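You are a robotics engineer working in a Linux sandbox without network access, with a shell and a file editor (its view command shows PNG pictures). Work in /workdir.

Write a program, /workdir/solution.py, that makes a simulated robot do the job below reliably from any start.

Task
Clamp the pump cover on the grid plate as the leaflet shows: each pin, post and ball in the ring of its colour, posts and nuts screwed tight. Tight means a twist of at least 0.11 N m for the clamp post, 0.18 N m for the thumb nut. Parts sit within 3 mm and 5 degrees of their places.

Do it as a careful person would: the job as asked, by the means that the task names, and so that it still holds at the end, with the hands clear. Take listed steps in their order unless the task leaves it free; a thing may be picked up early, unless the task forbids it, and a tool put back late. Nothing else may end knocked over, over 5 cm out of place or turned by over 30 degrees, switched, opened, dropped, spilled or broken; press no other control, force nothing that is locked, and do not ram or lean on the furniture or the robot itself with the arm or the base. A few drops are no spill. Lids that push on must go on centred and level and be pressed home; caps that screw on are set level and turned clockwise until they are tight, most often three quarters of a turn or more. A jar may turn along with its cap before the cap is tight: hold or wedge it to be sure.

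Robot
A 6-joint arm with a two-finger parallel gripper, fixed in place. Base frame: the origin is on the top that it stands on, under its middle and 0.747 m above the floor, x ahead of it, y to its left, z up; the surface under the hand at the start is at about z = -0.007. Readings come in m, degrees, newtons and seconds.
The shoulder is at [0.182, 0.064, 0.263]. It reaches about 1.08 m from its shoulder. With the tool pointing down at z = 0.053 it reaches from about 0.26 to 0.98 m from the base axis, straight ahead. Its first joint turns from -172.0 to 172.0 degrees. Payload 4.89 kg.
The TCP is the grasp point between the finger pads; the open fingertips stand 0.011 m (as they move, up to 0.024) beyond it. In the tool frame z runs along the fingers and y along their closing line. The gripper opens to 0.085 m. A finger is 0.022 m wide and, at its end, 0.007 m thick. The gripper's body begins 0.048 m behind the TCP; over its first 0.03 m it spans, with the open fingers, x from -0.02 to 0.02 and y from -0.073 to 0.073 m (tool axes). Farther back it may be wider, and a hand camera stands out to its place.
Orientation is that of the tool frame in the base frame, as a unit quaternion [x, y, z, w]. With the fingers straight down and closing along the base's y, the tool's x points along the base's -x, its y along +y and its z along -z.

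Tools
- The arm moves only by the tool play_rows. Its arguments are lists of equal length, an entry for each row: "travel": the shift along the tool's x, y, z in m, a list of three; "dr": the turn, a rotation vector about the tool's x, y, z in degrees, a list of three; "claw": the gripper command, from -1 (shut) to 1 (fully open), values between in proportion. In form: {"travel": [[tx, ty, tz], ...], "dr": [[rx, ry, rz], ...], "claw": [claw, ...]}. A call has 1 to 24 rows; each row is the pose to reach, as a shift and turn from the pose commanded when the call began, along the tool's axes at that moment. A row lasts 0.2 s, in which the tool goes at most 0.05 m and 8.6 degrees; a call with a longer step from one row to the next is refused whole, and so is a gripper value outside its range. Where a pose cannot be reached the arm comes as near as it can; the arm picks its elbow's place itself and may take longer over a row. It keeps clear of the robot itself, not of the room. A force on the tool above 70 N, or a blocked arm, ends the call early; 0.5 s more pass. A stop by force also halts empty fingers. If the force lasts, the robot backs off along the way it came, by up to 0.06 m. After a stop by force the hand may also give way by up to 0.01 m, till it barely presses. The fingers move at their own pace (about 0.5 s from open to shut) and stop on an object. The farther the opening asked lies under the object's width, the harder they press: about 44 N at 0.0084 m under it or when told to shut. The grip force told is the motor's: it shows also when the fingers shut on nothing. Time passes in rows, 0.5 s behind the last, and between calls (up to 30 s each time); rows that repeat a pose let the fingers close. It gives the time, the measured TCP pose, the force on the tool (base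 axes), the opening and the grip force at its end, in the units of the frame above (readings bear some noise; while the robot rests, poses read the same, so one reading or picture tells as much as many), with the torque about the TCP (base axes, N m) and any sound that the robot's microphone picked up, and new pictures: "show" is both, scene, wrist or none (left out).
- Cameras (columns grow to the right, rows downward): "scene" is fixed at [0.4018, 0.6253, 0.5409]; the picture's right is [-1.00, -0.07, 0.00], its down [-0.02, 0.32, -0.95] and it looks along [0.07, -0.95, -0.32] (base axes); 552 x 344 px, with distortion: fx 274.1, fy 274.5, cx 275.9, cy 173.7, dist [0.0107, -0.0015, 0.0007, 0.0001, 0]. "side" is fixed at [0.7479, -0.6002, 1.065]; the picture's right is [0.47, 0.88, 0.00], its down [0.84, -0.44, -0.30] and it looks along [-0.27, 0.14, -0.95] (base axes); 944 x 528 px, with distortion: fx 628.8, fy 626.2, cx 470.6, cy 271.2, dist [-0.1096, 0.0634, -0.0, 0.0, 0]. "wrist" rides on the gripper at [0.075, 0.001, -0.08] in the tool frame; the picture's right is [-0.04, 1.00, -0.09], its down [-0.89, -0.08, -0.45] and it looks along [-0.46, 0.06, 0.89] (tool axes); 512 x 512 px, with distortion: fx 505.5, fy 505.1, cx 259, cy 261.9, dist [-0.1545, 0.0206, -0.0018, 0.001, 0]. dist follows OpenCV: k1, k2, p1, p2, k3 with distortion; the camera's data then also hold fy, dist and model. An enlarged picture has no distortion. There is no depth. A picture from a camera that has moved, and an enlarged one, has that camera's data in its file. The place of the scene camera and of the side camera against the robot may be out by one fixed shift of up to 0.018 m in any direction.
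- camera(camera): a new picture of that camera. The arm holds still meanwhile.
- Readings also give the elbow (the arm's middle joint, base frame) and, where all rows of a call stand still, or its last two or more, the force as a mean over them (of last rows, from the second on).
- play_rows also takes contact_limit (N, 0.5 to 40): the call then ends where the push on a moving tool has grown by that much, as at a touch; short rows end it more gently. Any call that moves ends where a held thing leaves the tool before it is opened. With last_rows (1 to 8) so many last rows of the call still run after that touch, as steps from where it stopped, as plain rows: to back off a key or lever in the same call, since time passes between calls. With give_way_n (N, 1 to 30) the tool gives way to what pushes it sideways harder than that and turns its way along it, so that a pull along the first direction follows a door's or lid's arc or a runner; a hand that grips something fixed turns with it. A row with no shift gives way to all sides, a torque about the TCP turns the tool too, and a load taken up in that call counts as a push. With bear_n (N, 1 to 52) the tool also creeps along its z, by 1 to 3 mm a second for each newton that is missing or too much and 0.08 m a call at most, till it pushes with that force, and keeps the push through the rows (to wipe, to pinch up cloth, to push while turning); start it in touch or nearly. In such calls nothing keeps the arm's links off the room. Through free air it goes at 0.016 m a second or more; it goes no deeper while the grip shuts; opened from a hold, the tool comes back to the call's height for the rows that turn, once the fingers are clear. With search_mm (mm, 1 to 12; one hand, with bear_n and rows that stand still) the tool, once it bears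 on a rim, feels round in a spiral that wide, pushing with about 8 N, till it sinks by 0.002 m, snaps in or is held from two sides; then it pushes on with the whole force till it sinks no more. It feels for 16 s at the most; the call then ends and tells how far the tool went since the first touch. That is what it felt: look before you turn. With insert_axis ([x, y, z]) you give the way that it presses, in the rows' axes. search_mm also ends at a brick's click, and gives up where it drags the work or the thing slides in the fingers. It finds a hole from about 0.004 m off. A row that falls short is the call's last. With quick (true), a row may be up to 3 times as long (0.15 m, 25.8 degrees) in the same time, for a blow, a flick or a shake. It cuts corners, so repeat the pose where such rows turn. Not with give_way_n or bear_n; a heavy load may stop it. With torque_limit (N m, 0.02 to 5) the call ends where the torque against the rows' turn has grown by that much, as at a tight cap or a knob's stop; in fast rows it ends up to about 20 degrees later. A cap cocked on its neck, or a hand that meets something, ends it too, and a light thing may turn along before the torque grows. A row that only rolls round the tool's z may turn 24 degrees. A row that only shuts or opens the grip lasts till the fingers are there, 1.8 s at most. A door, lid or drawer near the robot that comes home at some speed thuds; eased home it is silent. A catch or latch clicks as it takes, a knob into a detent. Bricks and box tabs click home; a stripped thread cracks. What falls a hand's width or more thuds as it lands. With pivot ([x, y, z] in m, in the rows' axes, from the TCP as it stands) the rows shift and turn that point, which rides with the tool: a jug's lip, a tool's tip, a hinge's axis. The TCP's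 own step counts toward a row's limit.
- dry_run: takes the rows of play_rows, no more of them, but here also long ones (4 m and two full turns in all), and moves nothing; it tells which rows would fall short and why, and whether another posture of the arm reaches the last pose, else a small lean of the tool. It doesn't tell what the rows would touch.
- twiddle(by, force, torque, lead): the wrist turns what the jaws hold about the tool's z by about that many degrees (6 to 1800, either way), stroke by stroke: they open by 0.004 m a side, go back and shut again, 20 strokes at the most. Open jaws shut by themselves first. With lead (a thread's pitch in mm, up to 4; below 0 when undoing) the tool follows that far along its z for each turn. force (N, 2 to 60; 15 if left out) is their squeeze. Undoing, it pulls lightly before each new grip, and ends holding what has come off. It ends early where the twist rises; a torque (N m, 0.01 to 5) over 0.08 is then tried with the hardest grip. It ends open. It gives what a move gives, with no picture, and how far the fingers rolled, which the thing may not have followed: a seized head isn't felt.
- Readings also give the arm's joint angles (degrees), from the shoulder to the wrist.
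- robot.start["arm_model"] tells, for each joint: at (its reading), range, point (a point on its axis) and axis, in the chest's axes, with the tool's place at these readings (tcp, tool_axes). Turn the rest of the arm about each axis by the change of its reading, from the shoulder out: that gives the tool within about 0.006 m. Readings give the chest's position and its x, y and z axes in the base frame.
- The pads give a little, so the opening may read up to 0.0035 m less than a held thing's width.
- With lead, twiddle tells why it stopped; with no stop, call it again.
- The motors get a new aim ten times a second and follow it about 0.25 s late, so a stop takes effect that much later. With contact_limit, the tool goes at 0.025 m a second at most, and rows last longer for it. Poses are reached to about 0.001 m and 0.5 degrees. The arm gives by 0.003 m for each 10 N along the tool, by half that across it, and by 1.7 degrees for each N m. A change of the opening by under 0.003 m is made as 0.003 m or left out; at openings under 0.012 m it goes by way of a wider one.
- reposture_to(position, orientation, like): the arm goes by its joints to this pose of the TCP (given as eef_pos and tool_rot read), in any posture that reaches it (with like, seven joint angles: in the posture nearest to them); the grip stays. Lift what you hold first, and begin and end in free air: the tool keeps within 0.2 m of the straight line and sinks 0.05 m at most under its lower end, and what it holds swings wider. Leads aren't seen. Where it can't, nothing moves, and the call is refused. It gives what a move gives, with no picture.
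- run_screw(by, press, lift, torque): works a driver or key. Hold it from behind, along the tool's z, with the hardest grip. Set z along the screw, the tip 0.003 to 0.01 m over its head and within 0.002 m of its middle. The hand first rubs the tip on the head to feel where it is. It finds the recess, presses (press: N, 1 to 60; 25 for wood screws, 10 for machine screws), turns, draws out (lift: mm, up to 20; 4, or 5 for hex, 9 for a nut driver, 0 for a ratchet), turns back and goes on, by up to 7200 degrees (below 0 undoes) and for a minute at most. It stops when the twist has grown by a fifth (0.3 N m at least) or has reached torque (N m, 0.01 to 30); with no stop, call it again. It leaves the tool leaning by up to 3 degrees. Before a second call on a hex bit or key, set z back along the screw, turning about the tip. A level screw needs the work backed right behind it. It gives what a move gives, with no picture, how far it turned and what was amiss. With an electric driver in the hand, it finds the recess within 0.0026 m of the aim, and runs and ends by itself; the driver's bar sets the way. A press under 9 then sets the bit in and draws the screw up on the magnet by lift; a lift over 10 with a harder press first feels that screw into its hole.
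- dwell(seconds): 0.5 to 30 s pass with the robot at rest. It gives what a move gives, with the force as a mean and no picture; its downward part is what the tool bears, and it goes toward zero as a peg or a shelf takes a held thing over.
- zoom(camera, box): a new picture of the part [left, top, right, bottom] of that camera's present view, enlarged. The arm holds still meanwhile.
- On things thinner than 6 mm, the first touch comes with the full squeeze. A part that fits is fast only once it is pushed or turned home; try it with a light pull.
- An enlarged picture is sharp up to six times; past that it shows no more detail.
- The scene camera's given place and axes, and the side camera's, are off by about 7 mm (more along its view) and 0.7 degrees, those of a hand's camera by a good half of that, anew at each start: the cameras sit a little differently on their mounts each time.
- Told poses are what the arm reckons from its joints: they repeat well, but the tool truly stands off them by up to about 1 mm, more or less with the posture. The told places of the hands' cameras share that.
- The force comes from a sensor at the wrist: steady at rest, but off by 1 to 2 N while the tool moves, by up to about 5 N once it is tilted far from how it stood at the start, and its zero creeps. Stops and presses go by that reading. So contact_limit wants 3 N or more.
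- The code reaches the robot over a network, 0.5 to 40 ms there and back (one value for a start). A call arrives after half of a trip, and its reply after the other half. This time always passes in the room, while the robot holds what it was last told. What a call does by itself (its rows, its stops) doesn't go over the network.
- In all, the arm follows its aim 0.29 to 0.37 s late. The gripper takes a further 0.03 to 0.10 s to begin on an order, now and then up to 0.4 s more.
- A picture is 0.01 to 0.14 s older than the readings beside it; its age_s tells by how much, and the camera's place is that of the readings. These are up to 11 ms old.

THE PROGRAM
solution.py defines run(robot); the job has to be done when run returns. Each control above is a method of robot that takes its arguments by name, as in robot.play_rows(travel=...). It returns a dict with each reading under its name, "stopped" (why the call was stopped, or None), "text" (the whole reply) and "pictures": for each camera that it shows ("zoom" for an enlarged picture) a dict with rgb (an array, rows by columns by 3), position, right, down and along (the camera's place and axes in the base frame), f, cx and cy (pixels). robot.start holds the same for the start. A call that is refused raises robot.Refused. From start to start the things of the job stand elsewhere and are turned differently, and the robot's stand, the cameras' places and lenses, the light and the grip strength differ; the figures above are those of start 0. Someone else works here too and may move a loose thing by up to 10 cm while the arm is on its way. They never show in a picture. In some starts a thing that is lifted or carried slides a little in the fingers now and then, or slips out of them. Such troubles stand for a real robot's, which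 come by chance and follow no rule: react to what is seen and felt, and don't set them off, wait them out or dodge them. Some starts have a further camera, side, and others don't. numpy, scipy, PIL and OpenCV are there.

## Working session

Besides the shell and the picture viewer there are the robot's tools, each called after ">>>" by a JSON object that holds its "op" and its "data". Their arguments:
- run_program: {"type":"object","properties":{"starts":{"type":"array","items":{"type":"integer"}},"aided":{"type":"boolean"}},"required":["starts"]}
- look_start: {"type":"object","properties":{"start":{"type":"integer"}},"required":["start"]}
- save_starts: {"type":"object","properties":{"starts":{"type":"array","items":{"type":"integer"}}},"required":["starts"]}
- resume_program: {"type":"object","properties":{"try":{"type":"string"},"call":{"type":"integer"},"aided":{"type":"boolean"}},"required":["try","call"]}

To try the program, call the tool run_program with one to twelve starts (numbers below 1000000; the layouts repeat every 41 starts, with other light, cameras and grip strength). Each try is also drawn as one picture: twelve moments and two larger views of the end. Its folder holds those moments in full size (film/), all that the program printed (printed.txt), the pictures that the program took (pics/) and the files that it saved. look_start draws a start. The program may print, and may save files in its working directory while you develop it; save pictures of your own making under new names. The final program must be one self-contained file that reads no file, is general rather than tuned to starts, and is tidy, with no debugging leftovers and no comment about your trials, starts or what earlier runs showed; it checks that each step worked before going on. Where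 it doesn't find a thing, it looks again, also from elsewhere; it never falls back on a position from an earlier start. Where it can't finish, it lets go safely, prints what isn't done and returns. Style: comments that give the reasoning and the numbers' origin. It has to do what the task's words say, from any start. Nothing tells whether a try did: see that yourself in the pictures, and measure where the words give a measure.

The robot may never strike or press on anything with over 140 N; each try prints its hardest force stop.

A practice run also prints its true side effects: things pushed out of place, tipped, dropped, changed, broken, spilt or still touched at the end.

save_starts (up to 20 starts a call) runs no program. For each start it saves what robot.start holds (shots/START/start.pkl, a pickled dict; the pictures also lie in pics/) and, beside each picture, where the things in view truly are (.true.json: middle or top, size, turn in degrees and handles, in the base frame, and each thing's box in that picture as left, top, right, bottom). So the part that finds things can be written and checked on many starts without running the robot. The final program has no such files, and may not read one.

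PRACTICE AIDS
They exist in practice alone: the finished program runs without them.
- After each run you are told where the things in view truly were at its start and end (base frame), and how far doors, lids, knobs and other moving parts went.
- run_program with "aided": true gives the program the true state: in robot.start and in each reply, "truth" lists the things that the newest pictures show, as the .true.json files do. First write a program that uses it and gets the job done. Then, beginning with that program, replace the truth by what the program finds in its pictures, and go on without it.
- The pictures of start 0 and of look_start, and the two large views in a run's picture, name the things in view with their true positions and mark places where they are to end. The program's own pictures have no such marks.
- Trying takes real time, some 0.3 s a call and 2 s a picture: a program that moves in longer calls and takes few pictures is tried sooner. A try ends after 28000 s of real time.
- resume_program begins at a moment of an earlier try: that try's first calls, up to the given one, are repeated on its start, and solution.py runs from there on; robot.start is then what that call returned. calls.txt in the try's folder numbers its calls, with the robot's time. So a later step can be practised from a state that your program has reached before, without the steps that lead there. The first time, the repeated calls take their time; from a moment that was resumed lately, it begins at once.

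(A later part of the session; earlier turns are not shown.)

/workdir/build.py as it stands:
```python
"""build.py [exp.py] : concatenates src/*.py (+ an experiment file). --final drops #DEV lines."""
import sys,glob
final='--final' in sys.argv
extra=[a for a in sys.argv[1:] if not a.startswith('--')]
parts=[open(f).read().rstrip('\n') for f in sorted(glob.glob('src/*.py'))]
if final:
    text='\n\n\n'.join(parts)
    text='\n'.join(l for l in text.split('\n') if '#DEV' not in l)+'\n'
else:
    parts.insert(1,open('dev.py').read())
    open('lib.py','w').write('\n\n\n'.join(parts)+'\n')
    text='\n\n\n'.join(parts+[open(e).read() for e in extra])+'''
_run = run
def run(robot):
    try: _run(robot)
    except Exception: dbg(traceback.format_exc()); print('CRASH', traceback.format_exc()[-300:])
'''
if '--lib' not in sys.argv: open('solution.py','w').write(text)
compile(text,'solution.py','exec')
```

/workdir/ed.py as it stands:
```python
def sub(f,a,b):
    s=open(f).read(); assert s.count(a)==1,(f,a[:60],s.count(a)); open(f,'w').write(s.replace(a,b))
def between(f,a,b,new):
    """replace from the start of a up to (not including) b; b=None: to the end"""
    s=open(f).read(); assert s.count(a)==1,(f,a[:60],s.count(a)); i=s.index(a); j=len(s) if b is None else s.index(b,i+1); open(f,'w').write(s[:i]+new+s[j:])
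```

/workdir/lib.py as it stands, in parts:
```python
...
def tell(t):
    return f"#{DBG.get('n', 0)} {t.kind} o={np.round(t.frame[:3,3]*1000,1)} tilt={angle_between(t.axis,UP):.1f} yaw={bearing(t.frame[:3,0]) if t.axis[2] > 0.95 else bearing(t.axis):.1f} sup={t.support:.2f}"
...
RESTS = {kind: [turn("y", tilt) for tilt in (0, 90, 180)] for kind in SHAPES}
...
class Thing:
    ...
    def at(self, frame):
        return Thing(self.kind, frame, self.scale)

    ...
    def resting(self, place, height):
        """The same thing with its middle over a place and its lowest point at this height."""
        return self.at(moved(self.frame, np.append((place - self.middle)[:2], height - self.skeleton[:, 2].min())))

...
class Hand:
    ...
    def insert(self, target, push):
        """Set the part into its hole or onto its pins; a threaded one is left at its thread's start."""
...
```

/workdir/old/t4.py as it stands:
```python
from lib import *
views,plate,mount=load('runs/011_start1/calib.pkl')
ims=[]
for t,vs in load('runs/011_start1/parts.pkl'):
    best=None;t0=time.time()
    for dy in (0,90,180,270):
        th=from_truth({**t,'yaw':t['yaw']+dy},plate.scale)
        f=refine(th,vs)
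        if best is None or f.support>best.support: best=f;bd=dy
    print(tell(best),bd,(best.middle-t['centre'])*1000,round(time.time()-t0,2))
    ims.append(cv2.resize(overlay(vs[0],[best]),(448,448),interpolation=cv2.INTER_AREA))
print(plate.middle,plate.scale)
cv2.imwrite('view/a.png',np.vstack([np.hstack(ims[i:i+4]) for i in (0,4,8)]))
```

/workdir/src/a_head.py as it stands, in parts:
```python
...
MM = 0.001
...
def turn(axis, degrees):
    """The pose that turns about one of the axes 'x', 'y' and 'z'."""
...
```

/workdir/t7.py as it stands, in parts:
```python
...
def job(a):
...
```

```bash
cd /workdir; pkill -f "t7.p[y]"; cat t4.py; cat /tmp/p.py; cat src/g_room.py
```

```text
"""offline grasp planning on truth layouts"""
from ut import *
import sys
class FakeArm: pass
def bench_of(s):
    D=load(FILES[s]); pl=D['plate']; pl.rings=read_rings(D['scan'][-1],pl)
    a=FakeArm(); a.kinematics=Kinematics(pickle.load(open('shots/0/start.pkl','rb')))
    b=Bench(a); b.plate=pl; b.screens.append(leaflet_fence(D['leaf'],pl,1))
    try: T=pickle.load(open(f'/tmp/T{s}.pkl','rb'))
    except Exception:
        T=[]
        for t,vs in D['close']:
            th=from_truth(t,pl.scale)
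            if th.kind=='holder': f=th.at(pose(th.point())@turn('z',t['yaw'])).resting(th.middle,pl.table)
            else: f=identify([k for k in COLOURS if k[-4:]==th.kind[-4:] and (k==th.kind or 'post' in k)],vs,np.append(th.middle[:2],pl.middle[2]),pl,[pl.body]).trued()
            if abs(f.skeleton[:,2].min()-pl.table)<0.003: f=f.resting(f.middle,pl.table)
            T.append((f.kind,f.frame))
        pickle.dump(T,open(f'/tmp/T{s}.pkl','wb'))
    b.loose=[Thing(k,f,pl.scale) for k,f in T]; b.ground=list(pl.body.hulls[0])+[t.middle for t in b.loose]
    b.measure=lambda p:p
    return b
class FakeHand:
    def __init__(s,b): s.b=b; s.log=[]
    def pick(s,part,tr):
        s.b.loose.remove(part); t2=tr.target.frame@inverse(part.frame)@tr.grip.tool
        load=part.at(inverse(tr.grip.tool)@part.frame).skeleton[::3]
        under=max(0,TRAVEL_ROOM - clearance(as_balls(part.skeleton), SLAB[None]))
        r=s.b.space().route(moved(tr.grip.tool,2*under*heading(bearing(part.middle))),raised(t2,0.03),tr.grip.width,load)
        s.log.append(f"{part.kind[:5]}:{tilt_of(tr.grip.tool):.0f}/{tilt_of(t2):.0f} g{(tr.gap-tr.grip.width)*1000:.0f} c{tr.grip.cost:.0f} h{max(p[2,3] for p in r)*1000 if r else -1:.0f}")
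    def park(s,t): s.b.loose.append(t); s.log.append('PARK')
def job(s):
    b=bench_of(s); F=object.__new__(Fitter); F.bench=b; F.hand=FakeHand(b); t0=time.time()
    for seat in leaflet_steps(b.plate):
        try: F.fetch(seat)
        except Setback as e: F.hand.log.append('FAIL '+str(e))
        b.fitted.append(seat)
    return f'{s} {time.time()-t0:.0f}s '+' | '.join(l for l in F.hand.log if not re.search(r':0/0 g12 c\d h(\d\d|1[0-2]\d)$',l))
if __name__=='__main__':
    from multiprocessing import Pool
    for l in Pool(2).imap(job,list(map(int,sys.argv[1:])) or list(FILES)): print(l)
import sys; sys.path.insert(0,'/workdir')
import faulthandler; faulthandler.dump_traceback_later(60,exit=True)
from t7 import *
lib.dbg=print
print(job((48,0)))
# ---------------------------------------------------------------- free space
# Obstacles are convex fences of planes, and the arm is a cloud of balls.

def fence(points, yaw=0.0, slope=45.0, margin=0.0):
    """Planes round the points, as rows of normal and offset; the margin widens them sideways.

    No plane faces down, so a hand that is clear of a fence can always leave straight up.
    """
    level = apply(turn("z", yaw), circle(12))
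    normals = np.vstack([level, level * np.cos(np.radians(slope)) + UP * np.sin(np.radians(slope)), UP])
    offsets = (points @ normals.T).max(0) + margin * np.linalg.norm(normals[:, :2], axis=1)
    return np.column_stack([normals, offsets])


def fences_of(things, margin=0.0):
    return [fence(hull, bearing(thing.frame[:3, 1]), margin=margin) for thing in things for hull in thing.hulls]


def behind_fence(planes, points, eye):
    """Which points the fence hides from the eye."""
    start, end = points @ planes[:, :3].T - planes[:, 3], planes[:, :3] @ eye - planes[:, 3]
    crossing = start / (start - end + 1e-12)
    enter = np.where(start > end, crossing, 0).max(-1, initial=0)
    leave = np.where(start < end, crossing, 1).min(-1, initial=1)
    return enter < leave


def clearance(balls, fences):
    """The least room between the balls (x, y, z, radius) and the fences."""
    beyond = balls[:, :3] @ fences[..., :3].reshape(-1, 3).T - fences[..., 3].ravel()
    return float((beyond.reshape(len(balls), len(fences), -1).max(2).min(1) - balls[:, 3]).min())


def box_points(xs, ys, zs, spacing=np.inf):
    sides = [np.linspace(low, high, 2 + int((high - low) / spacing)) for low, high in (xs, ys, zs)]
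    return np.stack(np.meshgrid(*sides), -1).reshape(-1, 3)


def as_balls(points, radius=0.0):
    return np.column_stack([points, np.full(len(points), radius)])


@functools.lru_cache(maxsize=None)
def hand_balls(opening):
    """The hand in the tool frame; its outline was measured, in mm, on the fixed cameras' pictures."""
    half, tip = opening / 2 / MM, finger_reach(opening) / MM
    finger = np.vstack([
        as_balls(box_points((-11, 11), (half, half + 7), (tip - 3, tip), 4)),
        as_balls(box_points((-11, 11), (half, half + 13), (tip - 38, tip - 6), 7)),
        *[as_balls(np.linspace((x, half + 17, tip - 50), (x, 58, -68), 4), 16) for x in (-6, 6)]])
    body = [(0, y, z, 24) for y in (-26, 0, 26) for z in (-72, -95)]
    body += [(0, 0, z, 48) for z in (-135, -170, -205)]
    body += [(80, 0, -100, 32), (50, 0, -110, 26), (-38, 0, -103, 32)]  # camera, bracket, plug
    return np.vstack([finger, finger * [1, -1, 1, 1], body]) * MM


# The robot's own parts, measured on pictures, and the berth that its hand keeps from the
# centre lines of its column and upper arm, as dry_run tells it.
LINK_RADIUS = 60 * MM
SLAB = fence(box_points((-0.12, 0.152), (-0.217, 0.133), (0.0, 0.102)))
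OWN_BERTH = 96 * MM
HIGH = 0.38  # a tool height that clears the leaflet's stand, about 0.3 tall, before it is mapped
TRAVEL_ROOM = 12 * MM  # the arm cuts corners at speed


class Space:
    """Tells where the arm has room, and finds ways between poses."""

    def __init__(self, kinematics, table, fences):
        self.kinematics = kinematics
        table_top = fence(box_points((-2, 2), (-2, 2), (table, table)))
        self.fences = np.array([table_top, *fences])

    def room(self, tool, opening, load=None, leeway=0.0):
        """Clearance of arm, hand and load (points in the tool frame); -inf if out of reach.

        A way may use `leeway` (0 to 1) of the reserve that a goal keeps from the arm's own limits.
        """
        posture = self.kinematics.solve(tool)
        if posture.slack < -4 * leeway:
            return -np.inf
        line, hand = posture.line, hand_balls(round(opening, 3))
        if load is not None:
            hand = np.vstack([hand, as_balls(load)])
        hand = np.column_stack([apply(tool, hand[:, :3]), hand[:, 3]])
        balls = np.vstack([hand, as_balls(np.linspace(line[2:-1], line[3:], 7).reshape(-1, 3), LINK_RADIUS)])
        own = np.linspace([self.kinematics.shoulder * (1, 1, 0), line[0]], [self.kinematics.shoulder, line[1]], 12)
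        if (cdist(hand[:, :3], own.reshape(-1, 3)).min(1) - hand[:, 3]).min() < OWN_BERTH - 8 * MM * leeway:
            return -np.inf
        return clearance(balls, self.fences)

    def glide(self, start, end, bulge):
        """Poses along a line or a bow; the hand turns as its joints do, so that none runs out."""
        first, last = (self.kinematics.solve(tool).angles for tool in (start, end))
        offset = end[:3, 3] - start[:3, 3]
        aside = bulge * unit(np.cross(UP, offset))
        poses = [start]
        for k in np.linspace(0, 1, 2 + int(max(length(offset) / (35 * MM), abs(last - first)[3:].max() / 7)))[1:]:
            poses += line_of_poses(poses[-1], pose(start[:3, 3] + k * offset + np.sin(np.pi * k) * aside,
                                                   self.kinematics.tool_axes(first + k * (last - first))))
        return poses

    def route(self, start, goal, opening, load=None):
        """Up, across and down again, no higher than needed: what slips out should not fall far."""
        def clear(tools):
            return all(self.room(tool, opening, load, leeway=1) > TRAVEL_ROOM for tool in tools)

        for height, bulge in itertools.product(np.arange(0.05, 0.5, 0.015), (0.0, 0.06, -0.06)):
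            over_start, over_goal = (raised(tool, max(0.0, height - tool[2, 3])) for tool in (start, goal))
            if clear([over_start, over_goal]) and clear(across := self.glide(over_start, over_goal, bulge)):
                return line_of_poses(start, over_start, 20 * MM) + across + line_of_poses(over_goal, goal, 20 * MM)
        return None
```

```bash
cd /workdir; cat src/a_head.py src/b_arm.py
```

```text
"""Clamp the pump cover on the grid plate, in the order of the leaflet.

The hand camera does all the seeing.  It first finds the plate, whose hole grid
also calibrates the camera's mount and gives the size of the kit.  A survey then
maps the loose parts and whatever stands tall enough to be in the arm's way.
Each part is measured on the table, again in the fingers and once more in its
seat, by fitting its outline to enlarged pictures.

Lengths are in metres and angles in degrees; poses are 4 x 4 matrices in the
base frame unless their name says otherwise.
"""
import collections
import contextlib
import copy
import functools
import itertools
import math

import cv2
import numpy as np
from scipy import ndimage
from scipy.optimize import least_squares
from scipy.spatial import Delaunay, cKDTree
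from scipy.spatial.distance import cdist
from scipy.spatial.transform import Rotation

MM = 0.001
UP = np.array([0.0, 0.0, 1.0])


class Setback(Exception):
    """A step did not work out; it may be tried again from a fresh look."""


# ------------------------------------------------------------------ geometry

def unit(v):
    v = np.asarray(v, float)
    return v / np.maximum(np.linalg.norm(v, axis=-1, keepdims=True), 1e-12)


def length(v):
    return float(np.linalg.norm(v))


def pose(position=(0, 0, 0), axes=np.eye(3)):
    result = np.eye(4)
    result[:3, :3], result[:3, 3] = axes, position
    return result


def shift(x=0.0, y=0.0, z=0.0):
    return pose((x, y, z))


def turn(axis, degrees):
    """The pose that turns about one of the axes 'x', 'y' and 'z'."""
    i, j = {"x": (1, 2), "y": (2, 0), "z": (0, 1)}[axis]
    c, s = np.cos(np.radians(degrees)), np.sin(np.radians(degrees))
    result = np.eye(4)
    result[i, i], result[i, j], result[j, i], result[j, j] = c, -s, s, c
    return result


def inverse(frame):
    return pose(-frame[:3, :3].T @ frame[:3, 3], frame[:3, :3].T)


def apply(frame, points):
    return np.asarray(points, float) @ frame[:3, :3].T + frame[:3, 3]


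def moved(frame, offset):
    """The same pose, shifted in the base frame."""
    return pose(frame[:3, 3] + offset, frame[:3, :3])


def rotation_matrix(radians):
    return cv2.Rodrigues(np.asarray(radians, float))[0]


def rotation_vector(axes):
    return Rotation.from_matrix(axes).as_rotvec(degrees=True)


def angle_between(a, b):
    return float(np.degrees(np.arccos(np.clip(unit(a) @ unit(b), -1, 1))))


def bearing(v):
    return float(np.degrees(np.arctan2(v[1], v[0])))


def heading(degrees):
    return turn("z", degrees)[:3, 0]


def wrapped(degrees):
    return (degrees + 180.0) % 360.0 - 180.0


def frame_along(origin, z_axis):
    """A frame with this z axis and a level y axis."""
    z_axis = unit(z_axis)
    y_axis = np.cross(UP, z_axis)
    y_axis = unit(y_axis) if length(y_axis) > 1e-6 else np.array([0.0, 1.0, 0.0])
    return pose(origin, np.column_stack([np.cross(y_axis, z_axis), y_axis, z_axis]))


def raised(frame, height):
    return moved(frame, height * UP)


def line_of_poses(start, end, step=40 * MM, swing=7.5):
    """Poses from start (left out) to end, spaced within what one row may do."""
    offset = end[:3, 3] - start[:3, 3]
    spin = rotation_vector(start[:3, :3].T @ end[:3, :3])
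    count = max(1, int(np.ceil(max(length(offset) / step, length(spin) / swing))))
    return [pose(start[:3, 3] + k * offset, start[:3, :3] @ rotation_matrix(np.radians(k * spin)))
            for k in np.arange(1, count + 1) / count]
# ----------------------------------------------------------------------- arm

# The joint angles, the arm's centre line from shoulder to wrist, and the degrees left before
# a joint's end or a singular posture (below zero: out of reach).
Posture = collections.namedtuple("Posture", "angles line slack")


class Kinematics:
    """Closed-form kinematics of the arm, elbow up, measured from its arm_model."""

    def __init__(self, start):
        model = start["arm_model"]
        joints = [0, 1, 3, 4, 5, 6]  # the model's third joint is a dummy
        points = np.array(model["point"])[joints]
        axes = unit(np.array(model["axis"])[joints])
        self.limits = np.array(model["range"])[joints]
        self.limits[0] = (-111, 111)  # farther round, the forearm meets the pole on the robot's slab
        self.shoulder = np.array(start["chest position"]) + points[0]
        self.upper_arm = length(np.cross(points[2] - points[1], axes[1]))
        self.forearm = length(np.cross(points[3] - points[2], axes[1]))
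        self.side_step = (points[4] - points[0]) @ axes[1]
        self.wrist_step = abs((points[5] - points[4]) @ axes[4])
        self.hand = (np.array(model["tcp"]) - points[4]) @ axes[5]

    def solve(self, tool):
        x_axis, z_axis = tool[:3, 0], tool[:3, 2]
        wrist = tool[:3, 3] - self.hand * z_axis - self.shoulder
        askew = np.arcsin(self.side_step / max(length(wrist[:2]), self.side_step))
        pan = np.arctan2(wrist[1], wrist[0]) - askew
        out = np.array([np.cos(pan), np.sin(pan), 0.0])
        side = np.array([-out[1], out[0], 0.0])
        pitch = np.arctan2(-z_axis @ out, -z_axis[2])
        link = np.cos(pitch) * out - np.sin(pitch) * UP
        fore_end = wrist - self.wrist_step * link - self.side_step * side
        a, b = self.upper_arm, self.forearm
        cosine = np.clip((fore_end @ fore_end - a * a - b * b) / (2 * a * b), -1, 1)
        elbow = np.arccos(cosine)
        lift = np.arctan2(fore_end @ out, fore_end[2]) - np.arctan2(b * np.sin(elbow), a + b * cosine)
        angles = np.degrees([pan, lift, elbow, lift + elbow - pitch, np.arccos(-z_axis @ side),
                             np.arctan2(link @ tool[:3, 1], -link @ x_axis)])
        elbow_point, step = a * (np.sin(lift) * out + np.cos(lift) * UP), self.side_step * side
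        line = [step, elbow_point + step, elbow_point, fore_end, fore_end + step, wrist]
        ends = min((angles - self.limits[:, 0]).min(), (self.limits[:, 1] - angles).min())
        slack = min(ends - 5, angles[2] - 14, 72 - abs(angles[4] - 90), 60 - np.degrees(askew))
        return Posture(angles, self.shoulder + np.array(line), slack)

    @staticmethod
    def tool_axes(angles):
        pan, lift, elbow, bend, sway, roll = angles
        return (turn("z", pan) @ turn("y", lift + elbow - bend) @ turn("x", sway - 90)
                @ turn("y", 180) @ turn("z", roll))[:3, :3]


FULL_OPENING = 85 * MM
SHUT = 0.0


def finger_reach(opening):
    """How far the fingertips stand beyond the TCP; they swing on an arc as they shut."""
    return float(np.interp(opening / MM, [22, 43, 64, 85], [24.0, 22.4, 18.2, 11.1])) * MM


class Arm:
    """Moves the tool to poses in the base frame and takes the hand camera's pictures."""

    ROWS = 24  # the most that one call takes

    def __init__(self, robot):
        self.robot = robot
        self.kinematics = Kinematics(robot.start)
        self.reading = robot.start
        self.gap = FULL_OPENING  # the opening asked
        self.lens = robot.start["pictures"]["wrist"]
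        self.told_mount = inverse(self.tool) @ camera_frame(self.lens)
        self.mount_error = np.eye(4)

    @property
    def tool(self):
        return pose(self.reading["eef_pos"], Rotation.from_quat(self.reading["tool_rot"]).as_matrix())

    @property
    def opening(self):
        return self.reading["opening"]

    @property
    def force(self):
        return np.array(self.reading.get("mean force", self.reading["ft_force"]))

    @property
    def twist(self):
        """The torque against a clockwise turn about the vertical."""
        return self.reading["ft_torque"][2]

    @property
    def mount(self):
        return self.told_mount @ self.mount_error

    def _rows(self, origin, poses):
        steps = [inverse(origin) @ p for p in poses]
        claw = float(np.clip(2 * self.gap / FULL_OPENING - 1, -1, 1))
        return dict(travel=[s[:3, 3].tolist() for s in steps],
                    dr=[rotation_vector(s[:3, :3]).tolist() for s in steps],
                    claw=[claw] * len(steps))

    def follow(self, poses, **options):
        """Play one row for each pose; tells whether all of them ran.

        The rows count from the measured pose, so each move makes up for what the last one missed.
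        """
        origin = self.tool
        for first in range(0, len(poses), self.ROWS):
            batch = poses[first:first + self.ROWS]
            rows = self._rows(origin, batch)
            # Near its own body the arm may have to swerve; ask first, as it would swerve blindly.
            cramped = any(length(p[:2, 3]) < 0.4 or self.kinematics.solve(p).slack < 3 for p in batch)
            if cramped and "fall short" in self.robot.dry_run(**rows)["text"]:
                dbg('dry', self.robot.dry_run(**rows)["text"][:200])  #DEV
                return False
            self.reading = self.robot.play_rows(**rows, **options)
            trace(self.reading, options)  #DEV
            if self.reading["stopped"] or "out of reach" in self.reading["text"]:
                return False
            origin = batch[-1]
        return True

    def move(self, goal, step=40 * MM, rest=0, **options):
        """Go in a straight line, then stand for `rest` rows."""
        return self.follow(line_of_poses(self.tool, goal, step) + [goal] * rest, **options)

    def rise(self, height):
        """Go straight up, then swing forward if the arm stands too far round to start a route from."""
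        self.move(raised(self.tool, max(0.0, height - self.tool[2, 3])))
        axis, pan = self.kinematics.shoulder, self.kinematics.solve(self.tool).angles[0]
        swing = np.clip(pan, -100, 100) - pan
        self.follow([pose(axis) @ turn("z", by) @ pose(-axis) @ self.tool
                     for by in np.linspace(0, swing, 1 + int(np.ceil(abs(swing) / 2)))[1:]])

    def stand(self, rows=2, **options):
        return self.follow([self.tool] * rows, **options)

    def set_gap(self, gap):
        self.gap = gap
        self.stand()

    def twiddle(self, degrees, torque, lead):
        """Turn what is between the jaws; 20 N of squeeze is plenty until the thread tightens."""
        self.reading = self.robot.twiddle(by=float(degrees), force=20, torque=torque, lead=float(lead))
        trace(self.reading, dict(by=degrees))  #DEV
        return self.reading

    def view_from(self, tool):
        """The camera as it would stand at this tool pose, to project with."""
        return View(self.lens, tool @ self.mount)

    def _view(self, picture):
        view = View(picture, camera_frame(picture) @ self.mount_error)
        view.tool, view.opening = view.frame @ inverse(self.mount), self.opening
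        return view

    def picture(self):
        return self._view(self.robot.camera(camera="wrist")["pictures"]["wrist"])

    def close_up(self, points):
        """An enlarged picture that holds these points; six times is as sharp as it gets."""
        pixels = self.view_from(self.tool).project(points)
        size = np.array(self.lens["rgb"].shape[1::-1])
        side = int(np.clip(np.ptp(pixels, axis=0).max(), size.min() / 6, size.min()))
        middle = (pixels.min(0) + pixels.max(0)) / 2
        left, top = np.clip(middle - side / 2, 0, size - side).astype(int).tolist()
        reply = self.robot.zoom(camera="wrist", box=[left, top, left + side, top + side])
        return self._view(reply["pictures"]["zoom"])
```

```bash
cd /workdir; export OMP_NUM_THREADS=1 OPENBLAS_NUM_THREADS=1; cat > /tmp/p.py <<'E'
import sys; sys.path.insert(0,'/workdir')
import faulthandler; faulthandler.dump_traceback_later(100,exit=True)
from t7 import *
lib.dbg=lambda *a: print(f'{time.time()-T00:.0f}',*a,flush=True)
T00=time.time()
op=lib.plan_transfer
def pt(b,part,targets,care,**k):
    t=time.time(); r=op(b,part,targets,care,**k); print('  pt',lib.tell(part),len(targets),care,list(k),r is not None,f'{time.time()-t:.1f}',flush=True); return r
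lib.plan_transfer=pt
print(job((int(sys.argv[1]),0)))
E
(python3 /tmp/p.py 44 > /tmp/a.txt 2>&1 &) ; python3 /tmp/p.py 45 > /tmp/b.txt 2>&1; sleep 2; cut -c1-200 /tmp/a.txt | awk 'NR<=14 || NR%20==0' | head -50; echo; cut -c1-200 /tmp/b.txt | awk 'NR<=24 || NR%20==0' | head -50
```

```text
  pt #0 green post o=[688.7  40.8   3.7] tilt=90.0 yaw=-171.4 sup=0.00 24 (0.004, 0.012) [] True 0.5
1 fetch #0 green post o=[688.7  40.8   3.7] tilt=90.0 yaw=-171.4 sup=0.00 gap 0.012 tilt 30.00000000000003 cost 16.929234185504132
  pt #0 red post o=[ 414.  -236.     3.7] tilt=90.0 yaw=104.5 sup=0.00 24 (0.004, 0.012) [] True 0.5
2 fetch #0 red post o=[ 414.  -236.     3.7] tilt=90.0 yaw=104.5 sup=0.00 gap 0.012 tilt 30.000011552068663 cost 16.929248049401924
  pt #0 ball o=[266.6 -45.9   3.9] tilt=0.0 yaw=145.8 sup=0.00 24 (0.004, 0.012) [] True 0.4
2 fetch #0 ball o=[266.6 -45.9   3.9] tilt=0.0 yaw=145.8 sup=0.00 gap 0.012 tilt 29.999999998749626 cost 14.999999999334374
  pt #0 rest pin o=[523.2  -4.   14.3] tilt=180.0 yaw=-138.0 sup=0.00 24 (0.004, 0.012) [] False 1.2
  pt #0 rest pin o=[523.2  -4.   14.3] tilt=180.0 yaw=-138.0 sup=0.00 24 (0.0015, 0.008) [] False 1.2
  pt #0 rest pin o=[523.2  -4.   14.3] tilt=180.0 yaw=-138.0 sup=0.00 72 (0.004, 0.012) ['makeshift', 'suits'] False 5.6
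  pt #0 rest pin o=[523.2  -4.   14.3] tilt=180.0 yaw=-138.0 sup=0.00 72 (0.0015, 0.008) ['makeshift', 'suits'] False 5.6
  pt #0 rest pin o=[523.2  -4.   14.3] tilt=180.0 yaw=-138.0 sup=0.00 24 (0.0, 0.005) [] False 1.2
  pt #0 rest pin o=[523.2  -4.   14.3] tilt=180.0 yaw=-138.0 sup=0.00 72 (0.0, 0.005) ['makeshift', 'suits'] False 5.5
  pt #0 rest pin o=[523.2  -4.   14.3] tilt=180.0 yaw=-138.0 sup=0.00 72 (0.004, 0.012) ['makeshift', 'suits'] False 5.5
  pt #0 rest pin o=[523.2  -4.   14.3] tilt=180.0 yaw=-138.0 sup=0.00 72 (0.0015, 0.008) ['makeshift', 'suits'] False 5.6
  pt #0 rest pin o=[520.9   4.7  14.3] tilt=180.0 yaw=-138.0 sup=0.00 72 (0.0015, 0.008) ['makeshift', 'suits'] False 5.5
  File "/workdir/lib.py", line 1630 in plan_transfer

  pt #0 green post o=[ 619.  -524.1    8.2] tilt=90.0 yaw=62.8 sup=0.00 24 (0.004, 0.012) [] True 0.6
1 fetch #0 green post o=[ 619.  -524.1    8.2] tilt=90.0 yaw=62.8 sup=0.00 gap 0.012 tilt 30.00000000000003 cost 16.929234185504132
  pt #0 red post o=[ 136.4 -370.7    8.2] tilt=90.0 yaw=-73.4 sup=0.00 24 (0.004, 0.012) [] True 0.4
2 fetch #0 red post o=[ 136.4 -370.7    8.2] tilt=90.0 yaw=-73.4 sup=0.00 gap 0.012 tilt 45.0 cost 38.70845609483511
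  pt #0 ball o=[ 549.1 -449.1    8.4] tilt=0.0 yaw=55.4 sup=0.00 24 (0.004, 0.012) [] True 0.6
2 fetch #0 ball o=[ 549.1 -449.1    8.4] tilt=0.0 yaw=55.4 sup=0.00 gap 0.012 tilt 0.0 cost 0.0
  pt #0 rest pin o=[ 621.7 -266.7   19.9] tilt=90.0 yaw=168.8 sup=0.00 24 (0.004, 0.012) [] True 0.3
3 fetch #0 rest pin o=[ 621.7 -266.7   19.9] tilt=90.0 yaw=168.8 sup=0.00 gap 0.012 tilt 45.00000000000001 cost 43.83343443104071
  pt #0 locating pin o=[ 495.4 -386.5   19.9] tilt=90.0 yaw=-134.1 sup=0.00 24 (0.004, 0.012) [] True 0.3
3 fetch #0 locating pin o=[ 495.4 -386.5   19.9] tilt=90.0 yaw=-134.1 sup=0.00 gap 0.012 tilt 45.00000000000001 cost 43.83343443104071
  pt #0 locating pin o=[ 173.1 -340.7   28.5] tilt=180.0 yaw=-85.1 sup=0.00 24 (0.004, 0.012) [] False 1.5
  pt #0 locating pin o=[ 173.1 -340.7   28.5] tilt=180.0 yaw=-85.1 sup=0.00 24 (0.0015, 0.008) [] False 1.5
  pt #0 locating pin o=[ 173.1 -340.7   28.5] tilt=180.0 yaw=-85.1 sup=0.00 72 (0.004, 0.012) ['makeshift', 'suits'] False 7.8
  pt #0 locating pin o=[ 173.1 -340.7   28.5] tilt=180.0 yaw=-85.1 sup=0.00 72 (0.0015, 0.008) ['makeshift', 'suits'] False 7.8
  pt #0 locating pin o=[ 173.1 -340.7   28.5] tilt=180.0 yaw=-85.1 sup=0.00 24 (0.0, 0.005) [] False 1.4
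  pt #0 locating pin o=[ 173.1 -340.7   28.5] tilt=180.0 yaw=-85.1 sup=0.00 72 (0.0, 0.005) ['makeshift', 'suits'] False 7.7
  pt #0 locating pin o=[ 173.1 -340.7   28.5] tilt=180.0 yaw=-85.1 sup=0.00 72 (0.004, 0.012) ['makeshift', 'suits'] False 7.7
  pt #0 locating pin o=[ 173.1 -340.7   28.5] tilt=180.0 yaw=-85.1 sup=0.00 72 (0.0015, 0.008) ['makeshift', 'suits'] False 7.7
  pt #0 locating pin o=[ 173.1 -340.7   28.5] tilt=180.0 yaw=-85.1 sup=0.00 72 (0.0, 0.005) ['makeshift', 'suits'] False 7.7
54 drag #0 locating pin o=[ 173.1 -340.7   28.5] tilt=180.0 yaw=-85.1 sup=0.00
  pt #0 locating pin o=[ 164.1 -340.7   28.5] tilt=180.0 yaw=-85.1 sup=0.00 24 (0.004, 0.012) [] False 1.4
  pt #0 locating pin o=[ 164.1 -340.7   28.5] tilt=180.0 yaw=-85.1 sup=0.00 24 (0.0015, 0.008) [] False 1.3
  pt #0 locating pin o=[ 164.1 -340.7   28.5] tilt=180.0 yaw=-85.1 sup=0.00 72 (0.004, 0.012) ['makeshift', 'suits'] False 7.8
  pt #0 locating pin o=[ 164.1 -340.7   28.5] tilt=180.0 yaw=-85.1 sup=0.00 72 (0.0015, 0.008) ['makeshift', 'suits'] False 7.7
  File "/workdir/t7.py", line 24 in job
```

```bash
cd /workdir; cat src/h_find.py | sed -n 95,233p; grep -n "RESTS" src/*.py
```

```text
            votes.append(sample(weaker / (weaker + 0.02 ** 2), pixels))
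        stir = (np.array(votes) * self.shown).sum(0) / np.maximum(np.sum(self.shown, 0), 1.5)
        return cv2.GaussianBlur(stir, (0, 0), 1.5)

    def best_views(self, point):
        """The two views that show this point from nearest."""
        cell = np.unravel_index(np.linalg.norm(self.ground - point, axis=2).argmin(), self.ground.shape[:2])
        showing = [view for view, shown in zip(self.views, self.shown) if shown[cell]]
        return sorted(showing, key=lambda view: length(view.project(point) - view.centre * (1, 0.8)))[:2]

    def spots(self, things):
        """The places worth a closer look, the likeliest first."""
        stir = self.stir(things)
        peaks = (stir == ndimage.maximum_filter(stir, 5)) & (stir > 0.12)
        return self.ground[peaks][np.argsort(-stir[peaks])]


class EdgeChart:
    """A view's edges, sorted by direction and laid out on the level plane through a point."""

    DIRECTIONS = 12

    def __init__(self, view, middle, cell, half, known):
        self.view, self.middle, self.cell, self.half = view, middle, cell, half
        x, y = np.meshgrid(*[np.arange(-half, half + 1) * cell] * 2)
        pixels = view.project(middle + np.dstack([x, y, 0 * x]))
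        image = sample(blended(view, max(1.0, 0.6 * cell / view.pixel_size(middle))), pixels)
        dx, dy = np.gradient(image, axis=(1, 0))
        xx, xy, yy = (dx * dx).sum(2), (dx * dy).sum(2), (dy * dy).sum(2)
        shown = view.holds(pixels)
        noise = 12 * np.median((xx + yy)[shown]) if shown.any() else 1.0
        shown &= sample(np.uint8(silhouettes(view, [hull for thing in known for hull in thing.hulls])), pixels) == 0
        self.layers = []
        for c, s, _ in circle(2 * self.DIRECTIONS)[:self.DIRECTIONS]:
            share = ((c * c * xx + 2 * c * s * xy + s * s * yy) / (xx + yy + 1e-9)) ** 5
            layer = (shown * share * (xx + yy) / (xx + yy + noise)).astype(np.float32)
            self.layers.append(cv2.GaussianBlur(cv2.dilate(layer, np.ones((3, 3))), (0, 0), 1.0))

    def cells(self, points):
        flat = self.view.eye + (points - self.view.eye) * (
            (self.middle[2] - self.view.eye[2]) / (points[..., 2:] - self.view.eye[2]))
        return (flat - self.middle)[..., :2] / self.cell

    def matches(self, thing, reach):
        """How well the thing's outline meets the edges, for each shift of up to `reach` cells."""
        points, tangents = (a[::2] for a in thing.edges(self.view.eye))
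        shown = ~thing.hides(points, self.view.eye)
        places = self.cells(points[shown])
        along = self.cells((points + 0.1 * MM * tangents)[shown]) - places
        layers = (np.arctan2(along[:, 0], -along[:, 1]) / np.pi * self.DIRECTIONS).round().astype(int)
        corners = np.clip(places.round().astype(int) + self.half - reach, 0, 2 * (self.half - reach))
        side = 2 * reach + 1
        return sum(self.layers[k % self.DIRECTIONS][y:y + side, x:x + side]
                   for k, (x, y) in zip(layers, corners)) / len(places)


def attitudes(kind, tilts):
    """The ways a thing may be turned, with its axis at these angles from upright."""
    if kind in ROUND:
        return [turn("z", yaw) @ turn("y", tilt) for tilt in tilts
                for yaw in np.linspace(0, 360, 1 + int(47 * np.sin(np.radians(tilt))), endpoint=False)]
    # A flat thing lies on a face, or is propped up a little by something low.
    tips = [rest for rest in RESTS[kind] if round(angle_between(rest[:3, 2], UP)) in tilts]
    tips += [turn(axis, sign * 18) for axis in "xy" for sign in (-1, 1) if 15 in tilts]
    return [turn("z", yaw) @ tip for tip in tips for yaw in range(0, 360, 6)]


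def hunt(kind, tilts, views, spot, plate, others, spread=ANY_WAY):
    """The best fit of a thing of this kind that lies at the spot or up to a plate's thickness lower."""
    model = Thing(kind, np.eye(4), plate.scale)
    radius = np.linalg.norm(model.skeleton - model.middle, axis=1).max()
    cell = max(0.6 * MM, radius / 50)
    reach = int((radius + 15 * MM) / cell)
    known = [thing for thing in others if thing.kind not in ("plate", "holder")]
    charts = [EdgeChart(view, spot, cell, reach + int(1.3 * radius / cell), known) for view in views]
    play = 1 + 2 * int(0.004 * length(views[-1].eye - spot) / cell)
    guesses = []
    for attitude in attitudes(kind, tilts):
        thing = model.at(attitude).resting(spot, spot[2] - 15 * MM)
        matches = [chart.matches(thing, reach) for chart in charts]
        # Told poses are up to a quarter of a degree off, so the views need not agree exactly.
        matches[1:] = [0.15 * match + 0.85 * ndimage.maximum_filter(match, play) for match in matches[1:]]
        trials = []
        for height in np.arange(0, 21 * MM, 4 * cell):
            total = sum(np.roll(match, -chart.cells(spot + height * UP).round().astype(int), (1, 0))
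                        for chart, match in zip(charts, matches))
            y, x = np.array(np.unravel_index(total.argmax(), total.shape)) - reach
            trials.append((total.max(), moved(thing.frame, (x * cell, y * cell, height))))
        guesses.append(max(trials, key=lambda trial: trial[0]))
    distinct = []
    for _, frame in sorted(guesses, key=lambda guess: -guess[0]):
        if len(distinct) < 3 and all(cdist(model.at(frame).skeleton[::3], model.at(other).skeleton).min(1).max()
                                     > 0.2 * radius for other in distinct):
            distinct.append(frame)
            DBG.setdefault('guess', []).append(round(float(_) / len(views), 2))  #DEV
    fits = [refine(model.at(frame), views, 4 * cell, spread, others=others) for frame in distinct]
    DBG['fits'] = fits  #DEV
    return max(fits, key=lambda fit: fit.support)


COLOURS = {"red post": ("red",), "green post": ("green",), "locating pin": ("blue",), "rest pin": ("yellow",),
           "nut": ("yellow", "orange"), "clamp arm": ("orange",), "ball": (), "cover": ()}
# Outline support: a right fit gets 0.65 to 0.97, a wrong one up to 0.5 and bare table 0.15.
SURE, LIKELY = 0.68, 0.52


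def coloured(tint, colours):
    """Which of these tints are of one of the colours."""
    return (abs(tint) > 0.2) & np.any([hue_gap(tint, colour) < 17 for colour in colours], axis=0)


def plausible(thing, views, others):
    """Whether a fit has its kind's colour and lies clear of the other things."""
    if any((other.distance(thing.skeleton) < -2.5 * MM).mean() > 0.3 for other in others):
        return False
    tint = np.vstack([tints(view)[silhouettes(view, thing.hulls[:1], 0)] for view in views]) @ np.array([1, 1j])
    strong = (abs(tint) > 0.2).sum()
    if not COLOURS[thing.kind]:
        return strong < 0.3 * len(tint)
    return coloured(tint, COLOURS[thing.kind]).sum() > max(0.5 * strong, 0.08 * len(tint))  # brass glares white


def identify(kinds, views, spot, plate, others):
    """The part, of one of these kinds, that the close views show at the spot, or None."""
    disc = spot + (circle(24) * np.linspace(2, 26, 13)[:, None, None] * MM).reshape(-1, 3)
    tint = np.concatenate([tint_at(view, disc) for view in views])
    gaudy = [kind for kind in kinds if COLOURS[kind] and coloured(tint, COLOURS[kind]).mean() > 0.01]
    plain = [kind for kind in kinds if not COLOURS[kind]]
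    fits = []
    for leaning, group in itertools.product((False, True), (gaudy, plain)):
        for kind in group:
            tilts = [tilt for tilt in range(0, 181, 15) if bool(tilt % 90) == leaning]
            fit = hunt(kind, tilts, views, spot, plate, others)
            fits += [fit] if plausible(fit, views, others) else []
        best = max(fits, key=lambda fit: fit.support, default=None)
        if best and best.support > SURE:
            break
    DBG['all'] = [(f.kind, round(f.support, 2)) for f in fits]  #DEV
    return best if best and best.support > LIKELY else None
src/e_shapes.py:108:RESTS = {kind: [turn("y", tilt) for tilt in (0, 90, 180)] for kind in SHAPES}
src/e_shapes.py:109:RESTS.update({"red post": [turn("y", 90)], "green post": [turn("y", 90)],
src/h_find.py:157:    tips = [rest for rest in RESTS[kind] if round(angle_between(rest[:3, 2], UP)) in tilts]
src/j_grip.py:147:    rests = RESTS[part.kind][:2]
```

```bash
cd /workdir; cat src/e_shapes.py
```

```text
# -------------------------------------------------------------------- shapes
# A shape is a list of solids, in millimetres at the kit's nominal size.  Each
# solid gives the edges that it may show to an eye, as points with tangents, and
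# the distance of points from it (negative inside).

EDGE_SPACING = 1.5


def rim(radius, z, x=0.0, y=0.0):
    spokes = circle(max(12, int(2 * np.pi * radius / EDGE_SPACING)))
    return np.hstack([spokes * radius + (x, y, z), np.cross(UP, spokes)])


def stroke(start, end):
    start, end = np.array(start, float), np.array(end, float)
    count = max(1, int(length(end - start) / EDGE_SPACING))
    points = start + (np.arange(count)[:, None] + 0.5) / count * (end - start)
    return np.hstack([points, np.tile(unit(end - start), (count, 1))])


def outside_by(excess):
    """Signed distance from the amounts by which a point exceeds a solid along each axis."""
    return np.sqrt((np.maximum(excess, 0) ** 2).sum(-1)) + np.minimum(excess.max(-1), 0)


class Cylinder:
    def __init__(self, radius, bottom, top, bevel=0.0, bore=0.0):
        self.radius, self.bottom, self.top, self.bevel = radius, bottom, top, bevel
        self.rims = [rim(radius, bottom), rim(radius, top - bevel)]
        if bevel:
            self.rims.append(rim(radius - bevel, top))
        if bore:
            self.rims += [rim(bore, bottom), rim(bore, top)]

    def edges(self, eye):
        result = list(self.rims)
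        away = np.hypot(eye[0], eye[1])
        if away > self.radius:
            for sign in (-1, 1):
                x, y, _ = self.radius * heading(bearing(eye) + sign * np.degrees(np.arccos(self.radius / away)))
                result.append(stroke((x, y, self.bottom), (x, y, self.top - self.bevel)))
        return result

    def distance(self, points):
        x, y, z = np.moveaxis(points, -1, 0)
        radial, above = np.hypot(x, y) - self.radius, z - self.top
        plain = outside_by(np.stack([radial, np.maximum(above, self.bottom - z)], -1))
        return np.maximum(plain, (radial + above + self.bevel) / np.sqrt(2)) if self.bevel else plain


class Sphere:
    def __init__(self, radius, z):
        self.radius, self.middle = radius, z * UP

    def edges(self, eye):
        sine = min(self.radius / length(eye - self.middle), 0.9)
        facing = frame_along(self.middle, eye - self.middle)
        ring = rim(self.radius * np.sqrt(1 - sine ** 2), self.radius * sine)
        return [np.hstack([apply(facing, ring[:, :3]), ring[:, 3:] @ facing[:3, :3].T])]

    def distance(self, points):
        return np.linalg.norm(points - self.middle, axis=-1) - self.radius


class Block:
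    def __init__(self, xs, ys, zs, holes=()):
        spans = np.array([xs, ys, zs], float)
        self.middle, self.half = spans.mean(1), np.ptp(spans, axis=1) / 2
        corners = np.array(list(itertools.product(*spans)))
        self.lines = [stroke(a, b) for a, b in itertools.combinations(corners, 2) if (a != b).sum() == 1]
        self.lines += [rim(radius, z, x, y) for x, y, radius in holes for z in zs]

    def edges(self, eye):
        return self.lines

    def distance(self, points):
        return outside_by(abs(points - self.middle) - self.half)


@functools.lru_cache(maxsize=None)
def hull_of(solid):
    edges = np.vstack([edge for eye in 1000 * np.eye(3) for edge in solid.edges(eye)])
    return np.unique(edges[:, :3], axis=0)


# Measured on enlarged pictures of the parts.  A part's origin is the middle of the
# face that it rests on when fitted, with z up.  A clamp arm's x runs from its hole
# to its nose; the cover's x runs through its two holes and y to its wide side.
SPIGOT = Cylinder(5, -11, 0)
POST = [Cylinder(10.85, 0, 34), Cylinder(4.4, -8, 0), Cylinder(3.6, 34, 52, bevel=0.7)]
SHAPES = {
    "red post": POST,
    "green post": POST,
    "locating pin": [Cylinder(9, 0.2, 22, bevel=0.5), SPIGOT, Cylinder(4, 22, 32, bevel=2.2)],
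    "rest pin": [Cylinder(9, 0.2, 22, bevel=2), SPIGOT],
    "ball": [Cylinder(9, 0.2, 22, bevel=2), SPIGOT, Cylinder(3.6, 22, 34), Sphere(9.4, 41.7)],
    "nut": [Cylinder(12.65, 7, 19, bevel=0.7, bore=4.9), Cylinder(8, 0, 7, bore=4.9)],
    "clamp arm": [Block((-10.8, 53.8), (-9.8, 9.8), (0.1, 9.9), [(0, 0, 4.6)])],
    "cover": [Block((-47.9, 47.9), (-14.9, 38.8), (0, 12), [(-30, 0, 4.6), (30, 0, 4.6), (0, 16, 9.2)]),
              Cylinder(16, 12, 28, bevel=0.8, bore=9.8)],
    "plate": [Block((-112, 112), (-82, 82), (-14, 0)),
              Block((112, 134), (-11.5, 11.5), (-14, -10)), Block((119, 129), (-5, 5), (-10, -7)),
              Block((-134, -112), (-11.5, 11.5), (-14, -10)), Block((-129, -119), (-5, 5), (-10, -7))],
    "holder": [Block((-80, 80), (-52, 52), (0, 18), [(x, y, 5.7) for x in (-55, 0, 55) for y in (-30, 30)])],
}
ROUND = ("red post", "green post", "locating pin", "rest pin", "ball", "nut")
# The ways to lay each kind on the table, the handiest first; from 40 degrees a clamp arm falls flat.
RESTS = {kind: [turn("y", tilt) for tilt in (0, 90, 180)] for kind in SHAPES}
RESTS.update({"red post": [turn("y", 90)], "green post": [turn("y", 90)],
              "clamp arm": [turn("x", tilt) for tilt in (0, 40, 90)], "holder": [np.eye(4)]})


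class Thing:
    """A shape at a pose."""

    def __init__(self, kind, frame, scale):
        self.kind, self.frame, self.scale = kind, frame, scale
        self.solids = SHAPES[kind]
        self.support = 0.0  # the share of its outline that the pictures bore out

    def at(self, frame):
        return Thing(self.kind, frame, self.scale)

    def point(self, x=0.0, y=0.0, z=0.0):
        return apply(self.frame, np.array([x, y, z]) * MM * self.scale)

    @property
    def axis(self):
        return self.frame[:3, 2]

    def edges(self, eye):
        local_eye = apply(inverse(self.frame), eye) / (MM * self.scale)
        edges = np.vstack([edge for solid in self.solids for edge in solid.edges(local_eye)])
        return apply(self.frame, edges[:, :3] * MM * self.scale), edges[:, 3:] @ self.frame[:3, :3].T

    @property
    def hulls(self):
        """For each solid, points that span it."""
        return [apply(self.frame, hull_of(solid) * MM * self.scale) for solid in self.solids]

    @property
    def skeleton(self):
        return np.vstack(self.hulls)

    @property
    def middle(self):
        local = apply(inverse(self.frame), self.skeleton)
        return apply(self.frame, (local.min(0) + local.max(0)) / 2)

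    def resting(self, place, height):
        """The same thing with its middle over a place and its lowest point at this height."""
        return self.at(moved(self.frame, np.append((place - self.middle)[:2], height - self.skeleton[:, 2].min())))

    def trued(self, within=4.0):
        """The same thing exactly upright or lying if it is nearly so; a fit's tilt is a few degrees off."""
        frame = frame_along(self.point(), self.axis) if self.kind in ROUND else self.frame
        for axis in (*frame[:3, :3].T, *-frame[:3, :3].T):
            if angle_between(axis, UP) < within:
                frame = pose(self.middle, rotation_matrix(np.cross(axis, UP))) @ pose(-self.middle) @ frame
        return self.at(frame)

    def surroundings(self, margin):
        """Points that span the thing and a margin round it, to frame a picture with."""
        return (self.skeleton[::4, None] + margin * np.vstack([np.eye(3), -np.eye(3)])).reshape(-1, 3)

    def distance(self, points):
        local = apply(inverse(self.frame), points) / (MM * self.scale)
        return np.min([solid.distance(local) for solid in self.solids], axis=0) * MM * self.scale

    def hides(self, points, eye):
        """Which points this thing hides from the eye, by stepping along the lines of sight."""
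        sights = unit(eye - points)
        along = np.full(len(points), 0.8 * MM)
        hidden = np.zeros(len(points), bool)
        for _ in range(12):
            gap = self.distance(points + sights * along[:, None])
            hidden |= gap < -0.05 * MM
            along += np.maximum(1.2 * gap, 2 * MM)
        return hidden


def behind_fingers(view, points, margin=0.5 * MM):
    """Which points the fingers and their links hide, as boxes in the tool frame."""
    to_tool = inverse(view.tool)
    eye, ends = apply(to_tool, view.eye), apply(to_tool, points)
    half, tip = view.opening / 2, finger_reach(view.opening)
    boxes = [((-11 * MM, half, tip - 38 * MM), (11 * MM, half + 14 * MM, tip)),
             ((-19 * MM, half / 2, -0.1), (19 * MM, half + 34 * MM, tip - 38 * MM))]
    hidden = np.zeros(ends.shape[:-1], bool)
    for (low, high), mirror in itertools.product(boxes, ([1, 1, 1], [1, -1, 1])):
        sights = (ends - eye) * mirror + 1e-12
        first = (np.array(low) - margin - eye * mirror) / sights
        second = (np.array(high) + margin - eye * mirror) / sights
        enter, leave = np.minimum(first, second).max(-1), np.maximum(first, second).min(-1)
        hidden |= (enter < leave) & (enter < 1) & (leave > 0)
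    return hidden
```

```bash
cd /workdir; export OMP_NUM_THREADS=1 OPENBLAS_NUM_THREADS=1; python3 - <<'E'
from ed import *
sub('src/j_grip.py','''    rests = RESTS[part.kind][:2]
    targets = [(part.at(turn("z", yaw) @ rest).resting(places[index], plate.table), costs[index] + 80 * rank)
               for index in chosen for rank, rest in enumerate(rests) for yaw in range(0, 360, 30)]
''','''    # The second rest serves to turn a part over; the fingers' corners then reach up to 5 mm below it.
    rests = list(zip(RESTS[part.kind], (0, 5 * MM), (0, 80)))
    targets = [(part.at(turn("z", yaw) @ rest).resting(places[index], plate.table + lift), costs[index] + extra)
               for index in chosen for rest, lift, extra in rests for yaw in range(0, 360, 30)]
''')
E
python3 build.py; (timeout 500 python3 -u t7.py 0 > /tmp/t7.txt 2>&1); cut -c1-330 /tmp/t7.txt
```

```text
(43, 0) 9s 
(48, 0) 24s [11s] DRAG clamp arm | DRAG clamp arm | DRAG clamp arm | DRAG clamp arm | FAIL the clamp arm cannot be gripped where it lies | DRAG clamp arm | DRAG clamp arm | DRAG clamp arm | DRAG clamp arm | FAIL the clamp arm cannot be gripped where it lies | DRAG clamp arm | DRAG clamp arm | DRAG clamp arm | DRAG clamp arm | FA
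(13, 0) 15s 
(17, 0) 11s 
(44, 0) 25s 
(45, 0) 30s 
(46, 0) 12s 
(41, 0) 250s [133s] DRAG locating pin | DRAG locating pin | DRAG locating pin | DRAG locating pin | FAIL the locating pin cannot be gripped where it lies | DRAG locating pin | DRAG locating pin | DRAG locating pin | DRAG locating pin | FAIL the locating pin cannot be gripped where it lies | locat:15/15 g12 c4 h68
    [82s] DRAG locating pin | DRAG locating pin | DRAG locating pin | DRAG locating pin | FAIL the locating pin cannot be gripped where it lies | DRAG locating pin | DRAG locating pin | DRAG locating pin | DRAG locating pin | FAIL the locating pin cannot be gripped where it lies | DRAG locating pin | DRAG locating pin | DRAG loc
(50, 0) 18s 
(47, 0) 239s [109s] DRAG nut | DRAG nut | DRAG nut | DRAG nut | FAIL the nut cannot be gripped where it lies | DRAG nut | DRAG nut | DRAG nut | DRAG nut | FAIL the nut cannot be gripped where it lies | DRAG nut | DRAG nut | DRAG nut | DRAG nut | FAIL the nut cannot be gripped where it lies
    [122s] DRAG nut | DRAG nut | DRAG nut | DRAG nut | FAIL the nut cannot be gripped where it lies | DRAG nut | DRAG nut | DRAG nut | DRAG nut | FAIL the nut cannot be gripped where it lies | DRAG nut | DRAG nut | DRAG nut | DRAG nut | FAIL the nut cannot be gripped where it lies
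(53, 0) 180s [163s] DRAG locating pin | DRAG locating pin | DRAG locating pin | DRAG locating pin | FAIL the locating pin cannot be gripped where it lies | DRAG locating pin | DRAG locating pin | DRAG locating pin | DRAG locating pin | FAIL the locating pin cannot be gripped where it lies | DRAG locating pin | DRAG locating pin 
(56, 0) 9s 
(60, 0) 20s 
```

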